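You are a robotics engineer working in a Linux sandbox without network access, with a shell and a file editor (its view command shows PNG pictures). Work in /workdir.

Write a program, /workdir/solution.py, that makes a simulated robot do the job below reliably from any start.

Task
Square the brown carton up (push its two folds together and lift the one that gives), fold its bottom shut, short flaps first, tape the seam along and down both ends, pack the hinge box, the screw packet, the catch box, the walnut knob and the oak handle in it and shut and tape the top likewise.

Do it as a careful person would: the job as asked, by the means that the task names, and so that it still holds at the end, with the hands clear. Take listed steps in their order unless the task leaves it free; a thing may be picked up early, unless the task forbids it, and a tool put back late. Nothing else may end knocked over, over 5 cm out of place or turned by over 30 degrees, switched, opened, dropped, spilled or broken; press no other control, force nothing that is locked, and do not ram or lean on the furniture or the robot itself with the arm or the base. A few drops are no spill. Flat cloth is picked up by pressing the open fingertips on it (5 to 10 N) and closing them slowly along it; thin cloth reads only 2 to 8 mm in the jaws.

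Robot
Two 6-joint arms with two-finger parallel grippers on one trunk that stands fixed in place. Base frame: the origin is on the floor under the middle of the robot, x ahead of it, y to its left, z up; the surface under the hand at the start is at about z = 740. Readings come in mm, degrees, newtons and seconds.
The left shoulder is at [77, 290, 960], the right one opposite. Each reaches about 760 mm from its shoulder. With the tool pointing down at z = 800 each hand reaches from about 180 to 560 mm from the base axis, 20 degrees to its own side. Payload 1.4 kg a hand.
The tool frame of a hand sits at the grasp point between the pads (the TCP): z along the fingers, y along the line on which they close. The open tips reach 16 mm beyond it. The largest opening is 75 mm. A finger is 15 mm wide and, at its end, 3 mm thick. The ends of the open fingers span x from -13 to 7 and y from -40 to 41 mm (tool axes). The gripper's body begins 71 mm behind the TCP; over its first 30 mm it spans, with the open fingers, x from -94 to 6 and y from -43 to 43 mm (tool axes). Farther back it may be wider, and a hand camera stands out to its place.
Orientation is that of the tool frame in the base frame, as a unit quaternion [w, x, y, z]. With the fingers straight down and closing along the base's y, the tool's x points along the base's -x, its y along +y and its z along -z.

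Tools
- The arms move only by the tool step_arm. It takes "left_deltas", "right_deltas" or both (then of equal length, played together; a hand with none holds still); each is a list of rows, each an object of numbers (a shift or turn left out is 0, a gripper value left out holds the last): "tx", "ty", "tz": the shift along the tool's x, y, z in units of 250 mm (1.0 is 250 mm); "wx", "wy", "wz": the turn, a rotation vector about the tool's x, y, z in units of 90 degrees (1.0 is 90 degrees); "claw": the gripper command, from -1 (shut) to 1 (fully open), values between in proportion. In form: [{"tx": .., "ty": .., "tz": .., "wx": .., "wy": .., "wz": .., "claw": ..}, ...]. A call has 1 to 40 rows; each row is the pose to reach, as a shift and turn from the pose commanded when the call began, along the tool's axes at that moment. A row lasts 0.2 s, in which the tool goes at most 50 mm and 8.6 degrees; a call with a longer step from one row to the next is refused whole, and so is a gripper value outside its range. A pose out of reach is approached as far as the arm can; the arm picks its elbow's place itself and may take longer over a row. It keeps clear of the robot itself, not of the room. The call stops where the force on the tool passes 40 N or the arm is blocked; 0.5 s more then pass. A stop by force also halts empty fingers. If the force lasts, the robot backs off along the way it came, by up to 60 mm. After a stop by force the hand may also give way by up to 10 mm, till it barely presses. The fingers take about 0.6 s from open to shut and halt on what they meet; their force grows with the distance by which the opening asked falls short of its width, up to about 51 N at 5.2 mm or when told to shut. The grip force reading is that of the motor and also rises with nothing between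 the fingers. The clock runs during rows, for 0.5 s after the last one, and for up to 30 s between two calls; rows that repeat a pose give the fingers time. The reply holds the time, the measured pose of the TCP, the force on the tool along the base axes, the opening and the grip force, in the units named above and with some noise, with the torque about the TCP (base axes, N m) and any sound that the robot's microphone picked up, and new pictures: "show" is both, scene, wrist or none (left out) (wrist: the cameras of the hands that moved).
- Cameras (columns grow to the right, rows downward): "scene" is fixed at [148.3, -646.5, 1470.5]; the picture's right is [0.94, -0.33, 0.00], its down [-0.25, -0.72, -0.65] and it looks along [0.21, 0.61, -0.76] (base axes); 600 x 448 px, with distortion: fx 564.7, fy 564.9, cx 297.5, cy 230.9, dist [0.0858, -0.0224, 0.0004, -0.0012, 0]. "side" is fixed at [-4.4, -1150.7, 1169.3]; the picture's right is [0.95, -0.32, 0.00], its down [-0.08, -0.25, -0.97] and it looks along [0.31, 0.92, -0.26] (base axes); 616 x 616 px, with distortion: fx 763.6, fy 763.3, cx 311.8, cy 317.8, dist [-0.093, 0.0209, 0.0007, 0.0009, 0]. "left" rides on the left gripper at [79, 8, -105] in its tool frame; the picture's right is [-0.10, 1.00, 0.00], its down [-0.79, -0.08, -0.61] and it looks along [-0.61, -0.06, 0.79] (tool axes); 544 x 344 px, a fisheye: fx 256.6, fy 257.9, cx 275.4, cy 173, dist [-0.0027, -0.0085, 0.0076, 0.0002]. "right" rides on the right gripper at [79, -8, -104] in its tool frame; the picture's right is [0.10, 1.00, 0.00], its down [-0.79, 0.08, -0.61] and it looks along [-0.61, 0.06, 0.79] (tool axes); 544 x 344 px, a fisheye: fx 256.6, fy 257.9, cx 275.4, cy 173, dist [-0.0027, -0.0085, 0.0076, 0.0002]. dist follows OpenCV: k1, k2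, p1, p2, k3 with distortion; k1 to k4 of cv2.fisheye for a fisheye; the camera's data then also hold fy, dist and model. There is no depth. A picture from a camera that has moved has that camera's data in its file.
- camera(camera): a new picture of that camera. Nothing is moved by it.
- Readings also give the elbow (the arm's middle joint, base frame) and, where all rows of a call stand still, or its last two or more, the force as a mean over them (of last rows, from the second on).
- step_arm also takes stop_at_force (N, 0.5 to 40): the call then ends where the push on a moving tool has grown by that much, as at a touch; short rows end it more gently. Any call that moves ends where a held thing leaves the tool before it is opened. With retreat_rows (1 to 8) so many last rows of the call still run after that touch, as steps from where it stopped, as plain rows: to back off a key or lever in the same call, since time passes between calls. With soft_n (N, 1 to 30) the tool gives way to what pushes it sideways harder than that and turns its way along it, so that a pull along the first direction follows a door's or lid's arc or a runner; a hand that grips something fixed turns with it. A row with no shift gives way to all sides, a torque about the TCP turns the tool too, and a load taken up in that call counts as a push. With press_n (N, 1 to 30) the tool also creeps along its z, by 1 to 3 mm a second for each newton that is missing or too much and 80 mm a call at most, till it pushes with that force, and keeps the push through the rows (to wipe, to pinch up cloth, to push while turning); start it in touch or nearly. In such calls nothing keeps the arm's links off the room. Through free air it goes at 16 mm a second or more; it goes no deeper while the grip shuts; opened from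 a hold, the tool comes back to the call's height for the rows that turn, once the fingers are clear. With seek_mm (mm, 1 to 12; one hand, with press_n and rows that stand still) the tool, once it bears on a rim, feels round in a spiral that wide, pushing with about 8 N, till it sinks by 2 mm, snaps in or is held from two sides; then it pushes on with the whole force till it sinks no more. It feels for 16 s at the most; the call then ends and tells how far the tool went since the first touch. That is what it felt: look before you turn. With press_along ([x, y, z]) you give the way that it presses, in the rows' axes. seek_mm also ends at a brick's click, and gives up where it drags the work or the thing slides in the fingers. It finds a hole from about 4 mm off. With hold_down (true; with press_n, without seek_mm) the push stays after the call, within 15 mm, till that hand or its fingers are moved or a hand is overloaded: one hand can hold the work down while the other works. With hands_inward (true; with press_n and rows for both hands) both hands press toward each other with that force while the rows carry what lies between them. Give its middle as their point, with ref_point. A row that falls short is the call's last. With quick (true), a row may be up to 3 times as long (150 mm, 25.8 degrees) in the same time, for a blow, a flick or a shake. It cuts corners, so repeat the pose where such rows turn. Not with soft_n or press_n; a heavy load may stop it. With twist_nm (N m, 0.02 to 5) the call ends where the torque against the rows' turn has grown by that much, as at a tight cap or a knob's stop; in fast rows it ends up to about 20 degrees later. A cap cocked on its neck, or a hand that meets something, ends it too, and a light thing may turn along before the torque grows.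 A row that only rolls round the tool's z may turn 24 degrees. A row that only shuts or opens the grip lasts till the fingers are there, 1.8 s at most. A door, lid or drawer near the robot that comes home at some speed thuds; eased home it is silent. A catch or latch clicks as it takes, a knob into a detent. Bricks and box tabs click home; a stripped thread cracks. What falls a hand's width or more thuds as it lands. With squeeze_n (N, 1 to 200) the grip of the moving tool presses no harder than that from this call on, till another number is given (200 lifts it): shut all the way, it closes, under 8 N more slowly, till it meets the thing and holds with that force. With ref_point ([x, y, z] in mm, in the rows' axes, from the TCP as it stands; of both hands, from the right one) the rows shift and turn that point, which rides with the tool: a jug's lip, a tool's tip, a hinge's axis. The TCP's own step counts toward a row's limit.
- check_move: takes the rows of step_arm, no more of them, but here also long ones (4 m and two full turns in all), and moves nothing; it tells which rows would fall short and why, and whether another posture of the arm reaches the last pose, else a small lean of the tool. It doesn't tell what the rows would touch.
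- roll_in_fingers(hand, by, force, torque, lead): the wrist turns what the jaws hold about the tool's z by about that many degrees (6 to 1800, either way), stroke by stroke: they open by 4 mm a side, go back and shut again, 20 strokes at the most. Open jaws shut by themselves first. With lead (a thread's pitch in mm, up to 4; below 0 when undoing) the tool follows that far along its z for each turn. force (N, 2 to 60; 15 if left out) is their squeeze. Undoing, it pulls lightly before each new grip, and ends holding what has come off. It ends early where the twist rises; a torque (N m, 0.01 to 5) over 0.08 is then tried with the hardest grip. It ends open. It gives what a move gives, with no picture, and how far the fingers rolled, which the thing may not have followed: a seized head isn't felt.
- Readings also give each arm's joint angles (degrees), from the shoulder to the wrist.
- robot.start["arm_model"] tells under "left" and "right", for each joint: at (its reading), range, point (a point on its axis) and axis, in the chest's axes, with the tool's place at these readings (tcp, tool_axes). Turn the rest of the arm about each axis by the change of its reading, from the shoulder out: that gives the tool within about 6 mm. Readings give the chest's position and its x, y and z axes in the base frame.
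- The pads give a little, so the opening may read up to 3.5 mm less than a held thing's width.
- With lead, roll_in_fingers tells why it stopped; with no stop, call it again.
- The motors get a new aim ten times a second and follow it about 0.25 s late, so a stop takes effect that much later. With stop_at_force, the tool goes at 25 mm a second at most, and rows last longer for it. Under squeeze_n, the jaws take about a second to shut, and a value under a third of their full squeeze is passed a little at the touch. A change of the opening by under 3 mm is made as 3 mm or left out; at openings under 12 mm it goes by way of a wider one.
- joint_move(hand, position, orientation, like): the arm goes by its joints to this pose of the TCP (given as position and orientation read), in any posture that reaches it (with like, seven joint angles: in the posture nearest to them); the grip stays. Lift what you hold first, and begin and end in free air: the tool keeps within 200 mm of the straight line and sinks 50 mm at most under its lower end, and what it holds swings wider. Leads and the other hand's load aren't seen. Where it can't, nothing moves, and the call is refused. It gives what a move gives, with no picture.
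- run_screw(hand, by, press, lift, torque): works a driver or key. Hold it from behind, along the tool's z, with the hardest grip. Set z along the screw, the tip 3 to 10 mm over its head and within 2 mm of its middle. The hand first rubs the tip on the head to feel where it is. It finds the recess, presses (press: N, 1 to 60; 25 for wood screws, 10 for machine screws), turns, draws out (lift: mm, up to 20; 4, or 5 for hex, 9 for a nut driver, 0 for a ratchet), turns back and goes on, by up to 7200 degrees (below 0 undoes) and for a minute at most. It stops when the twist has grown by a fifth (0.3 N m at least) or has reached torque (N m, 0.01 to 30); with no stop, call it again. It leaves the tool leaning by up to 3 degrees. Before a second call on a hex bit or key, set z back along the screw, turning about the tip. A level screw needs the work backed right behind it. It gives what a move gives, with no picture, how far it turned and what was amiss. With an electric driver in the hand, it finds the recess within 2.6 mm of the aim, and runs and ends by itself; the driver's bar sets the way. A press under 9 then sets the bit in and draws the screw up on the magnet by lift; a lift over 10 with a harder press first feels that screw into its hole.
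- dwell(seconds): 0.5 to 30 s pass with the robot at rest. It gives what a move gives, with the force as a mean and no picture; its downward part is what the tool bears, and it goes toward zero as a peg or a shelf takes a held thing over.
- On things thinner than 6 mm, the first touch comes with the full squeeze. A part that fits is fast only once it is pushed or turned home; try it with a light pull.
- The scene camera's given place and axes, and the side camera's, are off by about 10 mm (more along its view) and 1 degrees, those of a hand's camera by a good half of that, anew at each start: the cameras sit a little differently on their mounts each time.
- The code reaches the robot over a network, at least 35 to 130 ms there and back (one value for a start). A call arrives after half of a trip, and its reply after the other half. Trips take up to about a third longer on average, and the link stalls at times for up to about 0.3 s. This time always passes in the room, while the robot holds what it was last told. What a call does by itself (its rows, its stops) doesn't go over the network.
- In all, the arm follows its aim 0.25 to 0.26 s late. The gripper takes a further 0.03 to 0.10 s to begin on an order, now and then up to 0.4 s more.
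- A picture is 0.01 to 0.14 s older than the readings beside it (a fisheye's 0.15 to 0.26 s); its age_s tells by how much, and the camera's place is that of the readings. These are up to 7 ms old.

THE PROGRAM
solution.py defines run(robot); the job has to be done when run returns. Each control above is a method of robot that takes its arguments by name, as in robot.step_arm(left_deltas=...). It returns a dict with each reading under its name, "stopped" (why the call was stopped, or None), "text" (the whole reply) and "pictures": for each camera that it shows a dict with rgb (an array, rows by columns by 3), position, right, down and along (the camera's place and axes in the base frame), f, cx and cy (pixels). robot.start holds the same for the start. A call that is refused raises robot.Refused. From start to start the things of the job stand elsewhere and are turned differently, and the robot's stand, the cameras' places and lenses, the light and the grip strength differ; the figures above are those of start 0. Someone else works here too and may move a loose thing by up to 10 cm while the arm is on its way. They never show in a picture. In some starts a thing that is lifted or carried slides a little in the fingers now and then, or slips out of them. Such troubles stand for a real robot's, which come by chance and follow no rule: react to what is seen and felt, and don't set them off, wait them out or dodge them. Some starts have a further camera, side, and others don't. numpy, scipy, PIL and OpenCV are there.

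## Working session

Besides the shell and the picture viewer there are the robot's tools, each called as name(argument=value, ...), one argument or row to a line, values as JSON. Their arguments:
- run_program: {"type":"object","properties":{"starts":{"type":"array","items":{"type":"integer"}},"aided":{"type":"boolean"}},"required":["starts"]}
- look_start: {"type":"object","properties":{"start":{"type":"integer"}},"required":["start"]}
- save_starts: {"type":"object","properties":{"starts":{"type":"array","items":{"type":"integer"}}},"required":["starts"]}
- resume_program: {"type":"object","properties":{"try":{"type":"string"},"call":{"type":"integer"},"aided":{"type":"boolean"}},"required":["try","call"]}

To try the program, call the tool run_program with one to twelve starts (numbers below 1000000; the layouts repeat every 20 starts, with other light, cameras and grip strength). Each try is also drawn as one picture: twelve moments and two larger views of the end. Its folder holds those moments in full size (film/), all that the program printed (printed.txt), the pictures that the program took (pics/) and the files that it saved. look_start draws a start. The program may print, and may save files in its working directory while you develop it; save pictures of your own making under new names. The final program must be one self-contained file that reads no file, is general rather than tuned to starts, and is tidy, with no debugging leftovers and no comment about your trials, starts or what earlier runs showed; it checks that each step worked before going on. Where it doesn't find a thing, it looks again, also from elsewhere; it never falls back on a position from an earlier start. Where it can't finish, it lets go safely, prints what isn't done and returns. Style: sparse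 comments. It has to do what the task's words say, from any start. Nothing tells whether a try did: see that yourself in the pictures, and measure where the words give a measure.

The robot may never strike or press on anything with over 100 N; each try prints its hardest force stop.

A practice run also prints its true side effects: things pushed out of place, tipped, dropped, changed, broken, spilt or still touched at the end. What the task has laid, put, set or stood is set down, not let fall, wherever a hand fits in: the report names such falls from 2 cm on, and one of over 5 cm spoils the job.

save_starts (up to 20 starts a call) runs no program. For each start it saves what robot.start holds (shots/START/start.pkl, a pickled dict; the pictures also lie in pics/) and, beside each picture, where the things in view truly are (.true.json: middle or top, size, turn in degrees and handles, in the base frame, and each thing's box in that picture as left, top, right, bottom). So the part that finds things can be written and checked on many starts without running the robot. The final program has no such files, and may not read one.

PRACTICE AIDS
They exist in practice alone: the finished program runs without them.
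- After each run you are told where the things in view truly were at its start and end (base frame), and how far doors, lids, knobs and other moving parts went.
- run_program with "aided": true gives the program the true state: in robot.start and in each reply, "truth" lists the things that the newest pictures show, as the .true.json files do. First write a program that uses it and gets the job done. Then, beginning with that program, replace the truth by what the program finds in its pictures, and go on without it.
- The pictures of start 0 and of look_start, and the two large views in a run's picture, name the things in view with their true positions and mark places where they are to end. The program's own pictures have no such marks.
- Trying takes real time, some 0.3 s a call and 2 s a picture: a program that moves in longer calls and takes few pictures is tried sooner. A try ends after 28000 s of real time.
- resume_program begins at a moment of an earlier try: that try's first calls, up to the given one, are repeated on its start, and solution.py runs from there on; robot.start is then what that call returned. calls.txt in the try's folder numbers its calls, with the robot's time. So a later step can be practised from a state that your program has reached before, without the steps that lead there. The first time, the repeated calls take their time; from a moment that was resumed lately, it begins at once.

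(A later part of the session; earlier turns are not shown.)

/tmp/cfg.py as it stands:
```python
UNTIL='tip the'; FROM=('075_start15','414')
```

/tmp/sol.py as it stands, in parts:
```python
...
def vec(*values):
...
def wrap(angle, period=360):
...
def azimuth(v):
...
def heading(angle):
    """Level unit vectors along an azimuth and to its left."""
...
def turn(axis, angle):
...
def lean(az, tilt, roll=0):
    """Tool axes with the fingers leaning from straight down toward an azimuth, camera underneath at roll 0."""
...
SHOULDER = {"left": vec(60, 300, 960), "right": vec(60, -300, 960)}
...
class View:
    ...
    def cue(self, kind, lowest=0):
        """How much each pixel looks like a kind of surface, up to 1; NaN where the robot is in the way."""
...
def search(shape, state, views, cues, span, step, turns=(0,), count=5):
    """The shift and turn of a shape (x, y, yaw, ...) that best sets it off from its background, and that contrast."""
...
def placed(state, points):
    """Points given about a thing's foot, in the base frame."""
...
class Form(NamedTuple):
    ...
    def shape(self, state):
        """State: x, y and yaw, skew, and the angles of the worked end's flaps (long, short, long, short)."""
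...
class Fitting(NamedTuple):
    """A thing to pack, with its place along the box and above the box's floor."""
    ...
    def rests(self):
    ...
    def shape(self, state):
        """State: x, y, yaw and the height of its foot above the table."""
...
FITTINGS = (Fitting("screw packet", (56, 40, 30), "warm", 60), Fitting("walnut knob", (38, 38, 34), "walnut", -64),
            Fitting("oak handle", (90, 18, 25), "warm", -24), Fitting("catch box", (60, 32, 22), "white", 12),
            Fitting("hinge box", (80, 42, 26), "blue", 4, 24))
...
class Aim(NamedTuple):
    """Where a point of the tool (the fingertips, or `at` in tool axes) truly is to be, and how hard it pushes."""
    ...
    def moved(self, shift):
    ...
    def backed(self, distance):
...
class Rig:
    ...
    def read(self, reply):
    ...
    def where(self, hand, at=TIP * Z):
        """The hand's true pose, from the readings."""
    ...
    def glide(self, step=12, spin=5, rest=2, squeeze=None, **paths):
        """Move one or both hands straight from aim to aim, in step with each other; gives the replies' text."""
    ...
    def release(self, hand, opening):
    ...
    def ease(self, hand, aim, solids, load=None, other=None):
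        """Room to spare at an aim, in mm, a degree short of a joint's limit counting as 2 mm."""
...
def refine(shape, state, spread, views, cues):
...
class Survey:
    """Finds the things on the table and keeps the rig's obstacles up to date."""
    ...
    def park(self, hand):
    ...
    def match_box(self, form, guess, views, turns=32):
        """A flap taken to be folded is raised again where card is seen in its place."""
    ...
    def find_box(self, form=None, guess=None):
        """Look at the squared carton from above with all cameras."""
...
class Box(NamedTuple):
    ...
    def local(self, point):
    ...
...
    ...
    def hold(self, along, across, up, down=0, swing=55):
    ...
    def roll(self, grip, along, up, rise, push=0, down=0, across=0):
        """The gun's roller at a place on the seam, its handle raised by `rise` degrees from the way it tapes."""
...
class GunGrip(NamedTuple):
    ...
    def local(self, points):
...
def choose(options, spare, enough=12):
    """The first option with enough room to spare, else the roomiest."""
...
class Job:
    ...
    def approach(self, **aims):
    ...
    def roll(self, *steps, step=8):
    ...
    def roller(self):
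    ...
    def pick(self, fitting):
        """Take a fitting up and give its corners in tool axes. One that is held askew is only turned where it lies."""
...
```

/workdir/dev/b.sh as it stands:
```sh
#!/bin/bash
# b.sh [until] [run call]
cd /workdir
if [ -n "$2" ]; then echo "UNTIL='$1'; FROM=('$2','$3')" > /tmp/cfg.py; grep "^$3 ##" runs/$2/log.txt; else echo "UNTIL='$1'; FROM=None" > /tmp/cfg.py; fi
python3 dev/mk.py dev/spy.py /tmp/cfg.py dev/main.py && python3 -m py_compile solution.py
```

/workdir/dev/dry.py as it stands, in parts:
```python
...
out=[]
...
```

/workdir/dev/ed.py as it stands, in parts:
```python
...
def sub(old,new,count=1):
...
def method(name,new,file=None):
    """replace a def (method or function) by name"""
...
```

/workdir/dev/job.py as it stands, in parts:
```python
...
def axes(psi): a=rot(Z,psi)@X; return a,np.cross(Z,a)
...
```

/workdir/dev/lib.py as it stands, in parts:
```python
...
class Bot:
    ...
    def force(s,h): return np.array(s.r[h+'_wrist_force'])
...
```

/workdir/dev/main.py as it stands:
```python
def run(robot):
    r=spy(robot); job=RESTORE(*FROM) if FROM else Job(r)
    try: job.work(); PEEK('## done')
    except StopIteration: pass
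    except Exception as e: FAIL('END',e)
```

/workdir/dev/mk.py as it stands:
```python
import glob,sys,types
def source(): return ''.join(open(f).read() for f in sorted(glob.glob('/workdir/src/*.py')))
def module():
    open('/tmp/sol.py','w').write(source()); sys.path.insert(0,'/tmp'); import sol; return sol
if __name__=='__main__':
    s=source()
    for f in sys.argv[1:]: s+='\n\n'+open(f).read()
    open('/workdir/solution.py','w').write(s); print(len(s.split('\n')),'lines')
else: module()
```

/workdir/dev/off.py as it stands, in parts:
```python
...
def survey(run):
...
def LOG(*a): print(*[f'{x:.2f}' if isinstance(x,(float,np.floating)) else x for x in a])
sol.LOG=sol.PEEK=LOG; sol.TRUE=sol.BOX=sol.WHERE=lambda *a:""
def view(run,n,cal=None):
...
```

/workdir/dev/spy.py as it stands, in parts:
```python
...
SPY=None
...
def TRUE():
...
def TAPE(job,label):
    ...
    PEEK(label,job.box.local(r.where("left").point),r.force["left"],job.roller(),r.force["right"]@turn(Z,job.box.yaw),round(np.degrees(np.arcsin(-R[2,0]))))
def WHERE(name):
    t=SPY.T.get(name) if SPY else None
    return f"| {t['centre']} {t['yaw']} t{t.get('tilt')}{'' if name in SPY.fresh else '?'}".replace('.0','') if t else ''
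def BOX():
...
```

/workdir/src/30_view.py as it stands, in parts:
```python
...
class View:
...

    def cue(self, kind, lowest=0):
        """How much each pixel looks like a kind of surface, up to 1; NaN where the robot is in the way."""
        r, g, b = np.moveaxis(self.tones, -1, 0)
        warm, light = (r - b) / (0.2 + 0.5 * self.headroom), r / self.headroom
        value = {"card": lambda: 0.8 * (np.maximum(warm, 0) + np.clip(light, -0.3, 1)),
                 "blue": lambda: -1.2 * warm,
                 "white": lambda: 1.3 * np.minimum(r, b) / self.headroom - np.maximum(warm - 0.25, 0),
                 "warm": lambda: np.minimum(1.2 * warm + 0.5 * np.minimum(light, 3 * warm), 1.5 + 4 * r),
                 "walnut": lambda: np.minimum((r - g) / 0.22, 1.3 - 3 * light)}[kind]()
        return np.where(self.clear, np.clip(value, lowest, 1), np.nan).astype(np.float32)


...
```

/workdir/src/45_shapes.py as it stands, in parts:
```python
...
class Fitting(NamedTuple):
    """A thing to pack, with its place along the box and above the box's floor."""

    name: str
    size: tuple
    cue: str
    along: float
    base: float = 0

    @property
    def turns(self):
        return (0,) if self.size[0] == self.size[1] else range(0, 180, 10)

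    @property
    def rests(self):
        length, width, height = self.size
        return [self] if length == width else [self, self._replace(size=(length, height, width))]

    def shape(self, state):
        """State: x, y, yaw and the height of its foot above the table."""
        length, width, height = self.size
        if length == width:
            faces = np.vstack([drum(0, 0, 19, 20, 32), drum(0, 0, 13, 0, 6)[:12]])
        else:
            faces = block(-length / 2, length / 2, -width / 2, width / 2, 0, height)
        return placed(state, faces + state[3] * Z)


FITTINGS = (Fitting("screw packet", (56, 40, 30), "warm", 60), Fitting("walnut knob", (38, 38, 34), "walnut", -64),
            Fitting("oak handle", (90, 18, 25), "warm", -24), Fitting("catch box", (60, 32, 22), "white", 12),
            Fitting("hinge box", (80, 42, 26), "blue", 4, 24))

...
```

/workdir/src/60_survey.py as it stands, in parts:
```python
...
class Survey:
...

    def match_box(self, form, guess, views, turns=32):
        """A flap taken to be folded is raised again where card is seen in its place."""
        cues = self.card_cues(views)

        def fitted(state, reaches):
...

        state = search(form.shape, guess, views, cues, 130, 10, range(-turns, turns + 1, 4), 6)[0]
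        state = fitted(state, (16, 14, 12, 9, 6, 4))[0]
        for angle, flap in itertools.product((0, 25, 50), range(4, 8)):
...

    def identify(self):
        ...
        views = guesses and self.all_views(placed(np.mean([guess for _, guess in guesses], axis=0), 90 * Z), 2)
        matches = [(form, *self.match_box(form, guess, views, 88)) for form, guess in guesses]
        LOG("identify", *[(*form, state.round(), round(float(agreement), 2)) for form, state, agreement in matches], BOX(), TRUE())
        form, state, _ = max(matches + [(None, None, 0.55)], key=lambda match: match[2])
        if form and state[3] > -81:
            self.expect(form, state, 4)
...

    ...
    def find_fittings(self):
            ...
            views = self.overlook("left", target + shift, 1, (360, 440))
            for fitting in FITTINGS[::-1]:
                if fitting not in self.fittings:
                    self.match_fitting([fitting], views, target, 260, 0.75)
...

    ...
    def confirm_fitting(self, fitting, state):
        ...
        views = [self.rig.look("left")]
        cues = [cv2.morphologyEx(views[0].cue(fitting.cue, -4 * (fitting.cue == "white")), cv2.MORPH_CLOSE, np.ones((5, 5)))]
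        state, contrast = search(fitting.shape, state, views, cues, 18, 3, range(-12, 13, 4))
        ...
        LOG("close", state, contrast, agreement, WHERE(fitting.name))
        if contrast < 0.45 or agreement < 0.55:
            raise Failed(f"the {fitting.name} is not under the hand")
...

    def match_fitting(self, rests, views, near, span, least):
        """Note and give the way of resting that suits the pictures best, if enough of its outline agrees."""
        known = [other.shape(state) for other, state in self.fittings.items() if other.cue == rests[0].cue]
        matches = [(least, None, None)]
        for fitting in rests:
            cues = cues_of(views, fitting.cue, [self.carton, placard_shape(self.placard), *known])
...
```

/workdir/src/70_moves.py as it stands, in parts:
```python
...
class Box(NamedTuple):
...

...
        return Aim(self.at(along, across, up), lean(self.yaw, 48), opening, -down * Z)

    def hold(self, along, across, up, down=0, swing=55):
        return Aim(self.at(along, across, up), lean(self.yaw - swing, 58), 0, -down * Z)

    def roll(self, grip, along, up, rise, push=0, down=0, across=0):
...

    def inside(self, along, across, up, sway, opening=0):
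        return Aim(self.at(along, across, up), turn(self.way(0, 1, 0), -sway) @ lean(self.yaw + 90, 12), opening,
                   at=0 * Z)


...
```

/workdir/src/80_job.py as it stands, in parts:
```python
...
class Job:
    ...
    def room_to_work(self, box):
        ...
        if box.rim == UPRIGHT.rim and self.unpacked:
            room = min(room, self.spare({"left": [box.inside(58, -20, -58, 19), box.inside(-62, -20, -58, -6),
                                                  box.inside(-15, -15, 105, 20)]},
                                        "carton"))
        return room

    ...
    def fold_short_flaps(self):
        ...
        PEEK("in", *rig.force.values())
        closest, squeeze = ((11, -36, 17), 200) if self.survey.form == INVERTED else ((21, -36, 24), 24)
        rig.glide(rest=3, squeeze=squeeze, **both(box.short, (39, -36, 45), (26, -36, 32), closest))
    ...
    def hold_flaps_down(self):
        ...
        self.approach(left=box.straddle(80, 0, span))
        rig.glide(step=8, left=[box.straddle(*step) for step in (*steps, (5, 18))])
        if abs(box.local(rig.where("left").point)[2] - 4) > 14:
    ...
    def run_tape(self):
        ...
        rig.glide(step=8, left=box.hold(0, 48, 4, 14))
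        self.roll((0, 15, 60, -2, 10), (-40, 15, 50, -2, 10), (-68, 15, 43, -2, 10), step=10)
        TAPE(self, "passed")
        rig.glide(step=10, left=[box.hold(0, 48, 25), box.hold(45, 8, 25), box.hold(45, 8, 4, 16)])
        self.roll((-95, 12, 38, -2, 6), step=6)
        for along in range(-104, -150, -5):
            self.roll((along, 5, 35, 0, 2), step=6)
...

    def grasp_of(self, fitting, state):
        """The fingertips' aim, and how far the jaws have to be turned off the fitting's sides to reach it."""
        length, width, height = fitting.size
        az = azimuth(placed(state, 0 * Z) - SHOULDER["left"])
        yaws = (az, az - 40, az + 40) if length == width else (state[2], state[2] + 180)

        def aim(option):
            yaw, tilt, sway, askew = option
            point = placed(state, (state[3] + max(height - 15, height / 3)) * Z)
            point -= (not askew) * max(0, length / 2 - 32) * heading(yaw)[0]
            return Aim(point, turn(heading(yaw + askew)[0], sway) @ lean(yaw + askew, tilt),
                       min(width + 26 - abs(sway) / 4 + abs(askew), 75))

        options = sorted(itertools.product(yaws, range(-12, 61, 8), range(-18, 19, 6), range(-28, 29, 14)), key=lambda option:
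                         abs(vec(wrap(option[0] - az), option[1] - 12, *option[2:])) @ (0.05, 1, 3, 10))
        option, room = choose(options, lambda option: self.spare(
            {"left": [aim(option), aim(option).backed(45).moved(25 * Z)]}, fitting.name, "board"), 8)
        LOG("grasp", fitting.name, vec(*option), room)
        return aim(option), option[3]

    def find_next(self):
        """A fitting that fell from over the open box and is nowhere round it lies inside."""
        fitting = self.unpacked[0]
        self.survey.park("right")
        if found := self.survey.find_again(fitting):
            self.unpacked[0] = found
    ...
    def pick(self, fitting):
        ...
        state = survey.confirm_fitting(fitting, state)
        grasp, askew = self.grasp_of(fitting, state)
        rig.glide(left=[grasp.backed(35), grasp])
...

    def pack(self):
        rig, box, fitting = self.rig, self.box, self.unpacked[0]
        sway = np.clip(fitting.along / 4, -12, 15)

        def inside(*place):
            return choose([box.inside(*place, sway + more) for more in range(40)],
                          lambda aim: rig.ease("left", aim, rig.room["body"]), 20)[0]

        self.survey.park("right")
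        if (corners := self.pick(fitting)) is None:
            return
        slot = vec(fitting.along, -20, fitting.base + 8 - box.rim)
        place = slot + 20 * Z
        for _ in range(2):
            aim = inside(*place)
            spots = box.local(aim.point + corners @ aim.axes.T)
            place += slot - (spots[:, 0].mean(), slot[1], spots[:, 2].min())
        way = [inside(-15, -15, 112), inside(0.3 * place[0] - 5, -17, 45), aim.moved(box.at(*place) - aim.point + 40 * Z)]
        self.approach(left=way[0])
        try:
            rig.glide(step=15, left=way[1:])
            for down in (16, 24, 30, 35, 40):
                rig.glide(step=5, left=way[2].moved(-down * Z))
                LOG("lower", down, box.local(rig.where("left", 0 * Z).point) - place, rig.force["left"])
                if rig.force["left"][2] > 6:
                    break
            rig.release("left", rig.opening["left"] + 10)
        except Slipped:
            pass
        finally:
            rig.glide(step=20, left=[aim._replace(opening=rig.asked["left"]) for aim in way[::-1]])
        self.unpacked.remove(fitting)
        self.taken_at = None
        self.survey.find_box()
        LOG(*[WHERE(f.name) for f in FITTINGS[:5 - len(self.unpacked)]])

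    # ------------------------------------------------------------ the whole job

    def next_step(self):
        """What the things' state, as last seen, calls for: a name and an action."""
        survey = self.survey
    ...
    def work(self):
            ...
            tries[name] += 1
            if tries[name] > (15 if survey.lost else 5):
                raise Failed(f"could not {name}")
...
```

```bash
cd /workdir && cat > /tmp/e.py <<'E'
from ed import *
sub('''    """A thing to pack, with its place along the box and above the box's floor."""
''','''    """A thing to pack, with its place on the box's floor and the lean of the hand that sets it there."""
''')
sub('''    along: float
    base: float = 0
''','''    along: float
    across: float = -13
    tilt: float = 18
''')
sub('''FITTINGS = (Fitting("screw packet", (56, 40, 30), "warm", 60), Fitting("walnut knob", (38, 38, 34), "walnut", -64),
            Fitting("oak handle", (90, 18, 25), "warm", -24), Fitting("catch box", (60, 32, 22), "white", 12),
            Fitting("hinge box", (80, 42, 26), "blue", 4, 24))''','''FITTINGS = (Fitting("hinge box", (80, 42, 26), "blue", 61), Fitting("screw packet", (56, 40, 30), "warm", 10, -24, 12),
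            Fitting("catch box", (60, 32, 22), "white", -57), Fitting("walnut knob", (38, 38, 34), "walnut", 10, 27, 34),
            Fitting("oak handle", (90, 18, 25), "warm", -25))''')
sub('''    def inside(self, along, across, up, sway, opening=0):
        return Aim(self.at(along, across, up), turn(self.way(0, 1, 0), -sway) @ lean(self.yaw + 90, 12), opening,
                   at=0 * Z)
''','''    def inside(self, along, across, up, sway, tilt=18):
        return Aim(self.at(along, across, up), turn(self.way(0, 1, 0), -sway) @ lean(self.yaw + 90, tilt), 0, at=0 * Z)
''')
sub('''            room = min(room, self.spare({"left": [box.inside(58, -20, -58, 19), box.inside(-62, -20, -58, -6),
                                                  box.inside(-15, -15, 105, 20)]},
                                        "carton"))
''','''            packing = [box.inside(*step) for step in ((58, -13, -58, 19), (-57, -13, -65, -5), (-15, -13, 105, 20))]
            room = min(room, self.spare({"left": packing}, "carton"))
''')
method('grasp_of','''
    def grasp_of(self, fitting, state):
        """The fingertips' aim, how far the jaws have to be turned off the fitting's sides, and the room to spare."""
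        rig, (length, width, height) = self.rig, fitting.size
        az = azimuth(placed(state, 0 * Z) - SHOULDER["left"])
        yaws = (az, az - 40, az + 40) if length == width else (state[2], state[2] + 180)

        def aim(option):
            yaw, tilt, sway, askew = option
            point = placed(state, (state[3] + max(height - 15, height / 3)) * Z)
            point -= (not askew) * max(0, length / 2 - 35) * heading(yaw)[0]
            return Aim(point, turn(heading(yaw + askew)[0], sway) @ lean(yaw + askew, tilt),
                       min(width + 26 - abs(sway) / 4 + abs(askew), 75))

        def spare(option):
            path = {"left": [aim(option), aim(option).backed(45).moved(25 * Z)]}
            reach = self.spare(path, "board", *(other.name for other in FITTINGS))
            return reach - 50 if reach < 8 else min(reach, self.spare(path, fitting.name, "board") + 5)

        options = sorted(itertools.product(yaws, range(-12, 61, 8), range(-18, 19, 6), range(-28, 29, 14)), key=lambda option:
                         abs(vec(wrap(option[0] - az), option[1] - fitting.tilt, *option[2:])) @ (0.05, 1, 3, 10))
        option, room = choose(options, spare, 8)
        LOG("grasp", fitting.name, vec(*option), room)
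        return aim(option), option[3], room
''')
sub("grasp, askew = self.grasp_of(fitting, state)","grasp, askew, _ = self.grasp_of(fitting, state)")
method('pack','''
    def pack(self):
        """Pack the next fitting that has room round it for the fingers."""
        rig, box, seen = self.rig, self.box, self.survey.fittings
        fitting = choose(filter(seen.__contains__, self.unpacked), lambda it: self.grasp_of(it, seen[it])[2], 4)[0]
        self.unpacked.sort(key=fitting.__ne__)

        def inside(*place):
            aims = {sway: box.inside(*place, sway, fitting.tilt) for sway in range(max(fitting.along // 4, -12), 45)}
            return aims[max(aims, key=lambda sway: min(rig.ease("left", aims[sway], rig.room["body"]), 20) - sway / 3)]

        self.survey.park("right")
        if (corners := self.pick(fitting)) is None:
            return
        slot = vec(fitting.along, fitting.across, 8 - box.rim)
        place = slot + 20 * Z
        for _ in range(2):
            aim = inside(*place)
            spots = box.local(aim.point + corners @ aim.axes.T)
            place += slot - (spots[:, 0].mean(), slot[1], spots[:, 2].min())
        way = [inside(-15, -13, 112), inside(0.3 * place[0] - 5, 0.5 * place[1] - 6, 45),
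               aim.moved(box.at(*place) - aim.point + 40 * Z)]
        self.approach(left=way[0])
        try:
            rig.glide(step=15, left=way[1:])
            for down in (16, 24, 30, 35, 40):
                rig.glide(step=5, left=way[2].moved(-down * Z))
                LOG("lower", down, box.local(rig.where("left", 0 * Z).point) - place, rig.force["left"])
                if rig.force["left"][2] > 6:
                    break
            rig.release("left", rig.opening["left"] + 10)
        except Slipped:
            pass
        finally:
            rig.glide(step=20, left=[aim._replace(opening=rig.asked["left"]) for aim in way[::-1]])
        self.unpacked.remove(fitting)
        self.taken_at = None
        self.survey.find_box()
        ITEMS(self)
''')
sub('''def WHERE(name):''','''def ITEMS(job):
    if SPY and SPY.T: LOG('items',*[f"{f.name[:4]}{job.box.local(vec(*t['centre'])).round()+(0,0,93)} t{t['tilt']:.0f}" for f in FITTINGS if (t:=SPY.T.get(f.name)) and f.name not in [g.name for g in job.unpacked]])
def WHERE(name):''')
sub("(15 if survey.lost else 5)","(25 if survey.lost else 7)")
# taping
sub('''    def straddle(self, up, down=0, opening=40, along=-30, across=0):
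        return Aim(self.at(along, across, up), lean(self.yaw, 48), opening, -down * Z)
''','''    def straddle(self, up, down=0, opening=40, along=-30, across=0, push=0):
        return Aim(self.at(along, across, up), lean(self.yaw, 48), opening, self.way(push, 0, -down))
''')
sub('''    def hold(self, along, across, up, down=0, swing=55):
        return Aim(self.at(along, across, up), lean(self.yaw - swing, 58), 0, -down * Z)
''','''    def hold(self, along, across, up, down=0, swing=55, push=0):
        return Aim(self.at(along, across, up), lean(self.yaw - swing, 58), 0, self.way(push, 0, -down))
''')
sub('''left=[box.straddle(*step) for step in (*steps, (5, 18))])''','''left=[*(box.straddle(*step) for step in (*steps, (5, 17))), box.straddle(5, 20, push=2.5)])''')
sub('''        self.roll((0, 15, 60, -2, 10), (-40, 15, 50, -2, 10), (-68, 15, 43, -2, 10), step=10)
        TAPE(self, "passed")
        rig.glide(step=10, left=[box.hold(0, 48, 25), box.hold(45, 8, 25), box.hold(45, 8, 4, 16)])
        self.roll((-95, 12, 38, -2, 6), step=6)
''','''        steer = 0
        for along in (25, -6, -37, -68):
            steer -= 0.7 * self.roller()[1]
            self.roll((along, 15, 60 + along / 4, -2, 10, steer), step=10)
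            LOG("seam", self.roller(), steer)
        TAPE(self, "passed")
        rig.glide(step=10, left=[box.hold(0, 48, 25), box.hold(45, 8, 25), box.hold(45, 8, 4, 14),
                                 box.hold(45, 8, 4, 18, push=-2.5)])
        self.roll((-95, 12, 38, -2, 6, steer / 2), step=6)
''')
E
dev/py /tmp/e.py; cat > /tmp/h.py <<'E'
from off import *
import collections
def cue2(v,kind):
    if kind=='warm':
        r,g,b=np.moveaxis(v.tones,-1,0); warm=(r-b)/(0.2+0.5*v.headroom)
        return np.where(v.clear,np.clip(K*warm-K0,0,1),np.nan).astype(np.float32)
    return v.cue(kind,-4*(kind=='white'))
res=collections.defaultdict(list)
for run in sorted(glob.glob('/workdir/runs/07[135]_*')):
    run=run.split('/')[-1]; txt=open(f'/workdir/runs/{run}/log.txt').read()
    for m in re.finditer(r'grasp (\w+ \w+) .*\n(?:.*>.*\n)*(\d+) close \[(.*?)\] (\S+) (\S+) \| \[(.*?)\] (\S+)',txt):
        f=[f for f in FITTINGS if f.name==m[1]][0]
        if f.cue!='warm': continue
        v=view(run,int(m[2])); st=vec(*map(float,m[3].split())); t=vec(*map(float,m[6].split(',')))
        row=[]
        for K,K0 in ((0,0),(1.2,0),(1.2,0.15)):
            c=[cv2.morphologyEx(cue2(v,f.cue) if K else v.cue(f.cue),cv2.MORPH_CLOSE,np.ones((5,5)))]
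            s,con=search(f.shape,np.r_[t[:2],float(m[7]),6],[v],c,18,3,range(-12,13,4)); s,a=refine(f.shape,s,(10,10,10,2),[v],c)
            e=(np.r_[s[:2]-t[:2],0]@turn(Z,s[2]))[:2]
            row+=[*e,s[3],100*con,100*a]
        res[f.name].append(row)
for k,r in res.items():
    r=np.array(r); print(k,len(r)); print(' rms',np.sqrt((r**2).mean(0))); print(' min',r.min(0)); print(' max',r.max(0))
print(np.array(res['oak handle']).round().astype(int))
E
dev/py /tmp/h.py
```

```text
screw packet 17
 rms [ 5.6  3.7  7.  96.3 97.9  6.   4.3 11.5 68.3 96.4  5.8  4.2 11.1 79.5 98. ]
 min [-17.9  -5.7   4.4  70.3  63.5  -8.6  -6.3   8.5  22.4  64.3  -8.2  -5.4   8.2  34.2  82.9]
 max [  8.7   5.8   9.1 100.  100.   12.3   8.2  14.3  91.  100.   12.    8.1  14.9  99.5 100. ]
oak handle 23
 rms [ 9.5  4.6  4.7 69.1 72.9  3.8  4.1  5.4 67.8 89.8  3.7  4.   5.1 79.6 91.2]
 min [-18.4  -5.9   0.8  49.1  47.2  -6.2  -6.4   2.5  53.5  74.7  -6.6  -6.3   2.1  66.3  75. ]
 max [ 11.2   9.2   7.2  98.8 100.    6.6   7.2   8.3  89.3 100.    6.3   7.    7.9  90.4 100. ]
[[  3  -1   3  60  85   4   0   4  72  88   4  -1   3  84  86]
 [ -1   2   5  98 100  -2   2   6  75  88  -1   2   5  87  92]
 [  1  -2   4  98 100  -1  -1   5  80  95   0  -1   5  85  93]
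 [-17   7   4  55  57  -1   7   3  70  99  -1   6   2  77 100]
 [-18   6   4  58  56  -1   7   3  66 100  -2   6   3  71  97]
 [ -4   2   1  77  83  -1   2   4  73  97  -1   2   4  88  99]
 [  9  -6   5  74  70  -4  -5   5  61  98  -3  -5   5  82  98]
 [  1   5   4  50  64   5   2   6  60  77   4   2   6  74  79]
 [-18   1   6  74  76  -6   1   6  75  86  -7   1   6  83  86]
 [  3  -3   3  85 100   5  -5   8  63  84   5  -5   8  75  86]
 [-12   3   5  75  73  -2   2   4  75  99  -2   2   3  90 100]
 [  8  -6   5  76  69  -4  -5   5  67 100  -3  -5   5  84 100]
 [  1   5   4  52  58   5   1   6  63  82   5   2   5  77  86]
 [  0   2   4  50  51   4  -1   6  59  77   4   0   5  73  79]
 [ -1   1   4  49  50   4  -1   6  60  83   3  -1   6  75  83]
 [  0   2   4  50  52   4   0   6  55  75   4   0   6  68  75]
 [ -9   4   5  57  68   3   3   3  63  96   2   3   2  75  97]
 [-12   5   7  69  71   7   4   5  64  98   6   4   4  73  97]
 [ 11   9   6  51  47   4   5   6  65  85   4   6   6  77  93]
 [  5   3   4  59  75   3   7   8  53  80   3   7   7  66  79]
 [ 11   9   7  52  53   4   5   6  66  91   4   5   6  80  96]
 [-17  -6   5  78  75  -5  -6   6  73  88  -5  -6   6  88  92]
 [  0  -4   3  99 100  -2  -4   5  89  96  -1  -4   4  90  97]]
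```

```bash
cd /workdir && sed -i 's/((0,0),(1.2,0),(1.2,0.15))/((1.2,0.3),(1.0,0.25),(1.4,0.45))/; $d' /tmp/h.py && dev/py /tmp/h.py; cat src/40_fit.py | sed -n '/^def search/,$p'
```

```text
screw packet 17
 rms [ 5.4  4.2 10.5 87.3 99.   5.1  4.2 10.1 87.7 98.7  5.3  4.2 10.4 88.5 98.5]
 min [-7.8 -5.1  7.3 43.7 94.3 -7.4 -4.9  7.1 53.6 93.2 -7.8 -5.   7.1 49.1 90.3]
 max [ 11.5   8.1  14.5  98.9 100.   11.3   8.1  14.1  99.9 100.   11.5   7.8  14.6 100.  100. ]
oak handle 23
 rms [ 3.7  4.   4.7 88.6 91.6  3.6  4.   4.4 88.3 93.   3.7  4.   4.7 90.4 91.5]
 min [-7.3 -6.1  2.1 77.  75.6 -7.6 -6.   1.5 74.6 78.5 -7.4 -6.1  1.8 80.4 74.7]
 max [  5.9   6.8   7.5  97.1 100.    5.4   6.5   7.2  96.8 100.    6.1   6.8   7.5  99.1 100. ]
def search(shape, state, views, cues, span, step, turns=(0,), count=5):
    """The shift and turn of a shape (x, y, yaw, ...) that best sets it off from its background, and that contrast."""
    line = np.arange(-(span // step), span // step + 1) * step
    shifts = np.stack(np.meshgrid(line, line, [0.0]), -1).reshape(-1, 1, 3)
    trials = np.array(state, float) + np.outer(turns, np.arange(len(state)) == 2)
    totals, seen = np.zeros((2, len(trials), len(shifts)))
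    poses = [view.pose for view in views]
    for number, faces in enumerate(map(shape, trials)):
        for view, pose, cue in zip(views, poses, cues):
            index, pixels, normals = outline(view, pose, faces, count, 150)
            if len(index) < 4:
                continue
            points = rim_of(faces, count)[index]
            out = rays(view.lens, pose, pixels + normals) - rays(view.lens, pose, pixels)
            out *= max(step, 3) / norm(out)[:, None]
            inner, outer = (sample(cue, project(view.lens, pose, points + side * out + shifts), np.nan)
                            for side in (-1, 1))
            totals[number] += np.nansum(np.clip(inner - outer, -1, 1), axis=1)
            seen[number] += np.isfinite(inner - outer).sum(axis=1)
    scores = totals / np.maximum(seen, max(0.8 * seen.max(), 4 * count))
    number, shift = np.unravel_index(scores.argmax(), scores.shape)
    trials[number, :2] += shifts[shift, 0, :2]
    return trials[number], scores.max()


def edges(view, cue, faces, count, reach):
    """Where the cue drops across the outline: rim point numbers, pixels, normals, and how many were looked for."""
    index, pixels, normals = outline(view, view.pose, faces, count)
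    if not len(index):
        return index, pixels, normals, 0
    steps = np.arange(-reach - 1.5, reach + 1.6, 0.5)
    profile = sample(cue, pixels[:, None] + steps[:, None] * normals[:, None], np.nan)
    steps = steps[3:-3]
    drop = profile[:, :-6] - profile[:, 6:]
    visible = np.isfinite(drop[:, abs(steps) <= 3]).all(axis=1)
    drop = np.nan_to_num(drop) * (1 - 0.3 * (steps / reach) ** 2)
    peak = drop.max(axis=1, keepdims=True)
    weight = np.maximum(drop - 0.6 * peak, 0) * (abs(steps - steps[drop.argmax(axis=1)][:, None]) < 2.6) + 1e-9
    found = pixels + normals * (weight @ steps / weight.sum(axis=1) - BLOOM)[:, None]
    good = visible & (peak[:, 0] > 0.18)
    return index[good], found[good], normals[good], visible.sum()


def slopes(function, size, step=0.02):
    value = function(np.zeros(size))
    return value, np.array([(function(step * unit) - value) / step for unit in np.eye(size)]).T


def fit(shape, state, spread, views, cues, reaches=(8, 6, 4, 3, 3), count=12, starts=None, calibrate=False):
    """Least squares of a shape's state on its outlines; gives it with the share of the outline that agrees."""
    prior, state = np.array(state, float), np.array(state, float)
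    calibration, size = views[0].calibration, len(prior)
    spreads = np.r_[spread, calibration.spread, np.tile(SLACK_SPREAD, len(views))]
    for view in views:
        view.slack = np.zeros(6)
    for reach in reaches:
        offset = np.r_[state - prior, calibration.values * calibrate, np.ravel([view.slack for view in views])]
        normal, gradient = np.diag(spreads ** -2.0), offset / spreads ** 2
        agreeing = wanted = 0
        for number, (view, cue) in enumerate(zip(views, cues)):
            index, found, normals, visible = edges(view, cue, shape(starts[number] if starts else state), count, reach)
            wanted += visible
            if len(index) < 4:
                continue
            pose, points = view.pose, rim_of(shape(state), count)[index]

            def misses(pose, points):
                return ((project(view.lens, pose, points) - found) * normals).sum(axis=1)

            jacobian = np.zeros((len(index), len(spreads)))
            miss, jacobian[:, :size] = slopes(lambda d: misses(pose, rim_of(shape(state + d), count)[index]), size)
            if calibrate:
                part = jacobian[:, size:][:, calibration.PART[view.name]]
                part[:] = slopes(lambda d: misses(calibration.camera(view, d), points), part.shape[1])[1]
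            if view.name in HANDS:
                part = jacobian[:, size + len(calibration.values) + 6 * number:][:, :6]
                part[:] = slopes(lambda d: misses(calibration.camera(view, slack=d), points), 6)[1]
            weight = 3 / count / (1 + (miss / (60 if starts else reach / 3)) ** 2)
            normal += jacobian.T @ (jacobian * weight[:, None])
            gradient += jacobian.T @ (weight * miss)
            agreeing += (abs(miss) < 2).sum()
        change = -np.linalg.solve(normal, gradient)
        state += change[:size]
        calibration.values += change[size:][:len(calibration.values)]
        for view, slack in zip(views, change[-6 * len(views):].reshape(-1, 6)):
            view.slack = view.slack + slack
        starts = None
    return state, agreeing / max(wanted, 2 * count)
```

```bash
cd /workdir && cat > /tmp/e.py <<'E'
from ed import *
sub('''    def cue(self, kind, lowest=0):
''','''    def cue(self, kind, shaded=False):
''')
sub('''                 "warm": lambda: np.minimum(1.2 * warm + 0.5 * np.minimum(light, 3 * warm), 1.5 + 4 * r),
                 "walnut": lambda: np.minimum((r - g) / 0.22, 1.3 - 3 * light)}[kind]()
        return np.where(self.clear, np.clip(value, lowest, 1), np.nan).astype(np.float32)
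''','''                 "orange": lambda: np.minimum(1.2 * warm + 0.5 * np.minimum(light, 3 * warm), 1.5 + 4 * r),
                 "oak": lambda: warm - 0.25 if shaded else self.cue("orange"),
                 "walnut": lambda: np.minimum((r - g) / 0.22, 1.3 - 3 * light)}[kind]()
        lowest = -4 if shaded and kind == "white" else 0
        return np.where(self.clear, np.clip(value, lowest, 1), np.nan).astype(np.float32)
''')
sub('(56, 40, 30), "warm"','(56, 40, 30), "orange"')
sub('(90, 18, 25), "warm"','(90, 18, 25), "oak"')
sub('''views[0].cue(fitting.cue, -4 * (fitting.cue == "white"))''','views[0].cue(fitting.cue, shaded=True)')
sub('''        known = [other.shape(state) for other, state in self.fittings.items() if other.cue == rests[0].cue]
''','''        known = [other.shape(state) for other, state in self.fittings.items()
                 if {other.cue, rests[0].cue} == {"orange", "oak"}]
''')
sub('''            for fitting in FITTINGS[::-1]:
                if fitting not in self.fittings:''','''            for fitting in sorted(FITTINGS, key=lambda fitting: fitting.cue == "orange"):
                if fitting not in self.fittings:''')
sub('if contrast < 0.45 or agreement < 0.55:','if min(contrast, agreement - 0.1) < (0.35 if fitting.cue == "walnut" else 0.5):')
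sub('def match_box(self, form, guess, views, turns=32):','def match_box(self, form, guess, views, turns=32, span=130):')
sub('search(form.shape, guess, views, cues, 130, 10,','search(form.shape, guess, views, cues, span, 10,')
sub('''        matches = [(form, *self.match_box(form, guess, views, 88)) for form, guess in guesses]
        LOG("identify", *[(*form, state.round(), round(float(agreement), 2)) for form, state, agreement in matches], BOX(), TRUE())
        form, state, _ = max(matches + [(None, None, 0.55)], key=lambda match: match[2])
''','''        matches = [(None, None, 0.55)]
        for span in (130, 280):
            matches += [(form, *self.match_box(form, guess, views, 88, span)) for form, guess in guesses]
            form, state, agreement = max(matches, key=lambda match: match[2])
            if agreement > 0.7:
                break
        LOG("identify", *[(*form, state.round(), round(float(agreement), 2)) for form, state, agreement in matches[1:]], BOX(), TRUE())
''')
sub('((21, -36, 24), 24)','((19, -36, 22), 24)')
E
dev/py /tmp/e.py; cat dev/dry.py
```

```text
import sys; sys.path.insert(0,'/workdir/dev')
from fake import *
old=pickle.load(open('/workdir/dev/first.pkl','rb'))
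GUN={0:(329,-476,-7),1:(438,-567,22),2:(519,-542,-1),3:(406,-487,-2),4:(340,-502,-18),5:(525,-449,9),6:(471,-483,24),7:(69,-518,-21),8:(443,-552,20),9:(443,-380,16),10:(459,-599,1),13:(580,-549,7),14:(382,-508,-1),19:(444,-561,-16)}
out=[]
def L(*a):
    if a[0] in('room to square','flat goal','stances','workplace','pinch','ready','shift','bear'): out.append(' '.join(f'{x:.0f}' if isinstance(x,float) else str(tuple(x)[:3]) if isinstance(x,Box) else str(x.round()) if isinstance(x,np.ndarray) else str(x)[:5] if isinstance(x,str) else str(x) for x in a))
import traceback
def FAIL(n,e): out.append(f'FAILED {n} {e} {[(f.name,f.lineno) for f in traceback.extract_tb(e.__traceback__)][1:4]}'); raise Failed('x')
sol.FAIL=FAIL; sol.MARK=lambda *a:None; Survey.tape_seen=lambda s,b,c=itertools.cycle((False,True)):(True,next(c))
sol.LOG=L; sol.PEEK=lambda *a:None
Rig.settle=lambda s,force=3,**a:(s.glide(**a),a)[1]
Rig.look=lambda s,n,l=None: View(n,l,s.joints,dict(s.opening),s.calibration) if l else None
g0=Rig.grip
def grip(s,h,o,sq=None):
    s.robot.least[h]=0 if o else 22 if sq!=15 else s.robot.job.unpacked[0].size[1]; return g0(s,h,o,sq)
Rig.grip=grip
def find_box(s,form=None,guess=None):
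    if form: s.expect(form,guess)
    s.all_views(placed(s.box,90*Z)); s.expect(s.form,s.box,4)
Survey.find_box=find_box; Survey.find_flat=lambda s:s.flat; Survey.find_gun=lambda s:s.gun
Survey.confirm_fitting=lambda s,f,st:st; Survey.confirm_carton=Survey.match_gun=Survey.match_fitting=lambda *a:True
l0=Job.lift_fold; Job.lift_fold=lambda *a:l0(*a) or True
h0=Job.hold_flaps_down
def hfd(s):
    try: h0(s)
    except Failed as e:
        if 'lie flat' not in str(e): raise
Job.hold_flaps_down=hfd
def mkjob(i):
    r=Fake(start(i)[0]); J=r.job=Job(r); r.least=dict.fromkeys(HANDS,0); S=J.survey; S.flat,_,_,J.rig.calibration.values,T=old[i]; S.map_room([J.rig.look(n,r.start['pictures'][n]) for n in('scene','right','left')]); J.rig.calibration.values=np.zeros(30)
    S.gun=vec(*GUN.get(i%20,(430,-520,5))); J.rig.room['gun']=gun_solids(S.gun)
    for F in FITTINGS: st=S.fittings[F]=vec(*T[F.name]['centre'][:2],T[F.name]['yaw'],8); J.rig.room[F.name]=[bounds(st,F.shape(st))]
    J.rig.room['board']=[solid(s,-62,62,-62,62,0,8) for s in S.fittings.values()]
    return J,r
if __name__=='__main__':
  for i in map(int,sys.argv[1:]):
    t=time.time(); J,r=mkjob(i); out.clear()
    try:
        n=''; J.work()
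    except Failed as e:
        import traceback; out.append(f'FAILED {n} {e} {[(f.name,f.lineno) for f in traceback.extract_tb(e.__traceback__)][1:4]}')
    print(i,round(time.time()-t),'s',r.n,r.rows,'|',' | '.join(out).replace('. ',' ').replace('.]',']').replace('  ',' '))
```

```bash
cd /workdir && python3 - <<'E'
s=open('dev/dry.py').read()
s=s.replace("13:(580","11:(516,-573,-15),12:(450,-476,18),15:(415,-527,-14),16:(389,-448,-3),17:(382,-483,-13),18:(512,-515,3),13:(580")
s=s.replace("def mkjob(i):","""Job.roller=lambda s:s.box.local(s.rig.last['right'].point)-(9,0,0)
def find_again(s,f):
    a=s.rig.last['left']; out.append('askew '+f.name); s.fittings[f]=np.r_[a.backed(-45).point[:2],azimuth(a.axes[:,1])-90,8]; return f
Survey.find_again=find_again
def mkjob(i):""")
s=s.replace("Survey.tape_seen=lambda s,b,c=itertools.cycle((False,True)):(True,next(c))","Survey.tape_seen=lambda s,b:(True,True)")
s=s.replace("('room to square','flat goal','stances','workplace','pinch','ready','shift','bear')","('flat goal',)")
open('dev/dry.py','w').write(s)
E
(dev/py dev/dry.py 0 1 2 3 4 5 6 8 9 10 > /tmp/d1.txt 2>&1 &) ; timeout 570 dev/py dev/dry.py 11 12 13 14 15 16 17 18 19 > /tmp/d2.txt 2>&1; cat /tmp/d1.txt /tmp/d2.txt | cut -c1-260
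```

```text
Traceback (most recent call last):
  File "/workdir/dev/dry.py", line 44, in <module>
    n=''; J.work()
          ~~~~~~^^
  File "/tmp/sol.py", line 1970, in work
    action()
    ~~~~~~^^
  File "/tmp/sol.py", line 1770, in tape
    self.start_tape()
    ~~~~~~~~~~~~~~~^^
  File "/tmp/sol.py", line 1716, in start_tape
    TAPE(self, "press")
    ^^^^
NameError: name 'TAPE' is not defined. Did you mean: 'TABLE'?
```

```bash
cd /workdir && sed -i 's/^sol.LOG=L; sol.PEEK=/sol.LOG=L; sol.TAPE=sol.ITEMS=sol.PEEK=/' dev/dry.py && sed -i 's/sol.TRUE=sol.BOX=/sol.TAPE=sol.ITEMS=sol.TRUE=sol.BOX=/' dev/off.py && cat dev/py; (time PYTHONUNBUFFERED=1 timeout 400 dev/py dev/dry.py 11) 2>&1 | cut -c1-300
```

```text
#!/bin/bash
cd /workdir; PYTHONPATH=/workdir/dev:$PYTHONPATH exec python3 "$@"
11 7 s 257 3181 | flat [ 400 -130 -88] 14

real	0m7.471s
user	0m7.538s
sys	0m0.061s
```

```bash
cd /workdir && (time PYTHONUNBUFFERED=1 timeout -s INT 300 dev/py dev/dry.py 12 13 14 15 16 17 18 19 0 1 2 3 4 5 6 8 9 10) 2>&1 | cut -c1-300 | tail -40
```

```text
12 7 s 251 3154 | 
13 7 s 256 3189 | flat [ 440 -170 -96] 14
14 8 s 267 3257 | flat [ 400 -170 -96] 14
15 8 s 257 3193 | flat [ 380 -110 -104] 14
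16 8 s 266 3246 | flat [ 360 -70 -104] 14
17 9 s 267 3300 | flat [380 -70 -80] 14 | askew hinge box
18 7 s 256 3168 | flat [ 440 -150 -104] 14
19 7 s 258 3351 | flat [ 360 -170 -104] 14
0 8 s 258 3220 | flat [420 -90 -88] 11
1 7 s 235 2993 | 
2 7 s 257 3180 | flat [ 400 -110 -88] 14
3 8 s 258 3190 | flat [ 360 -110 -104] 11
4 8 s 258 3201 | flat [ 420 -110 -88] 11
5 7 s 257 3208 | flat [400 -90 -96] 14
6 8 s 250 3138 | flat [ 360 -170 -104] 14
8 9 s 250 3153 | flat [ 440 -110 -104] 14 | askew oak handle
9 8 s 265 3304 | flat [ 360 -70 -104] 14
10 7 s 252 3096 | 

real	2m19.153s
user	2m17.288s
sys	0m0.357s
```

```bash
cd /workdir && dev/b.sh
```

```text
2060 lines
```

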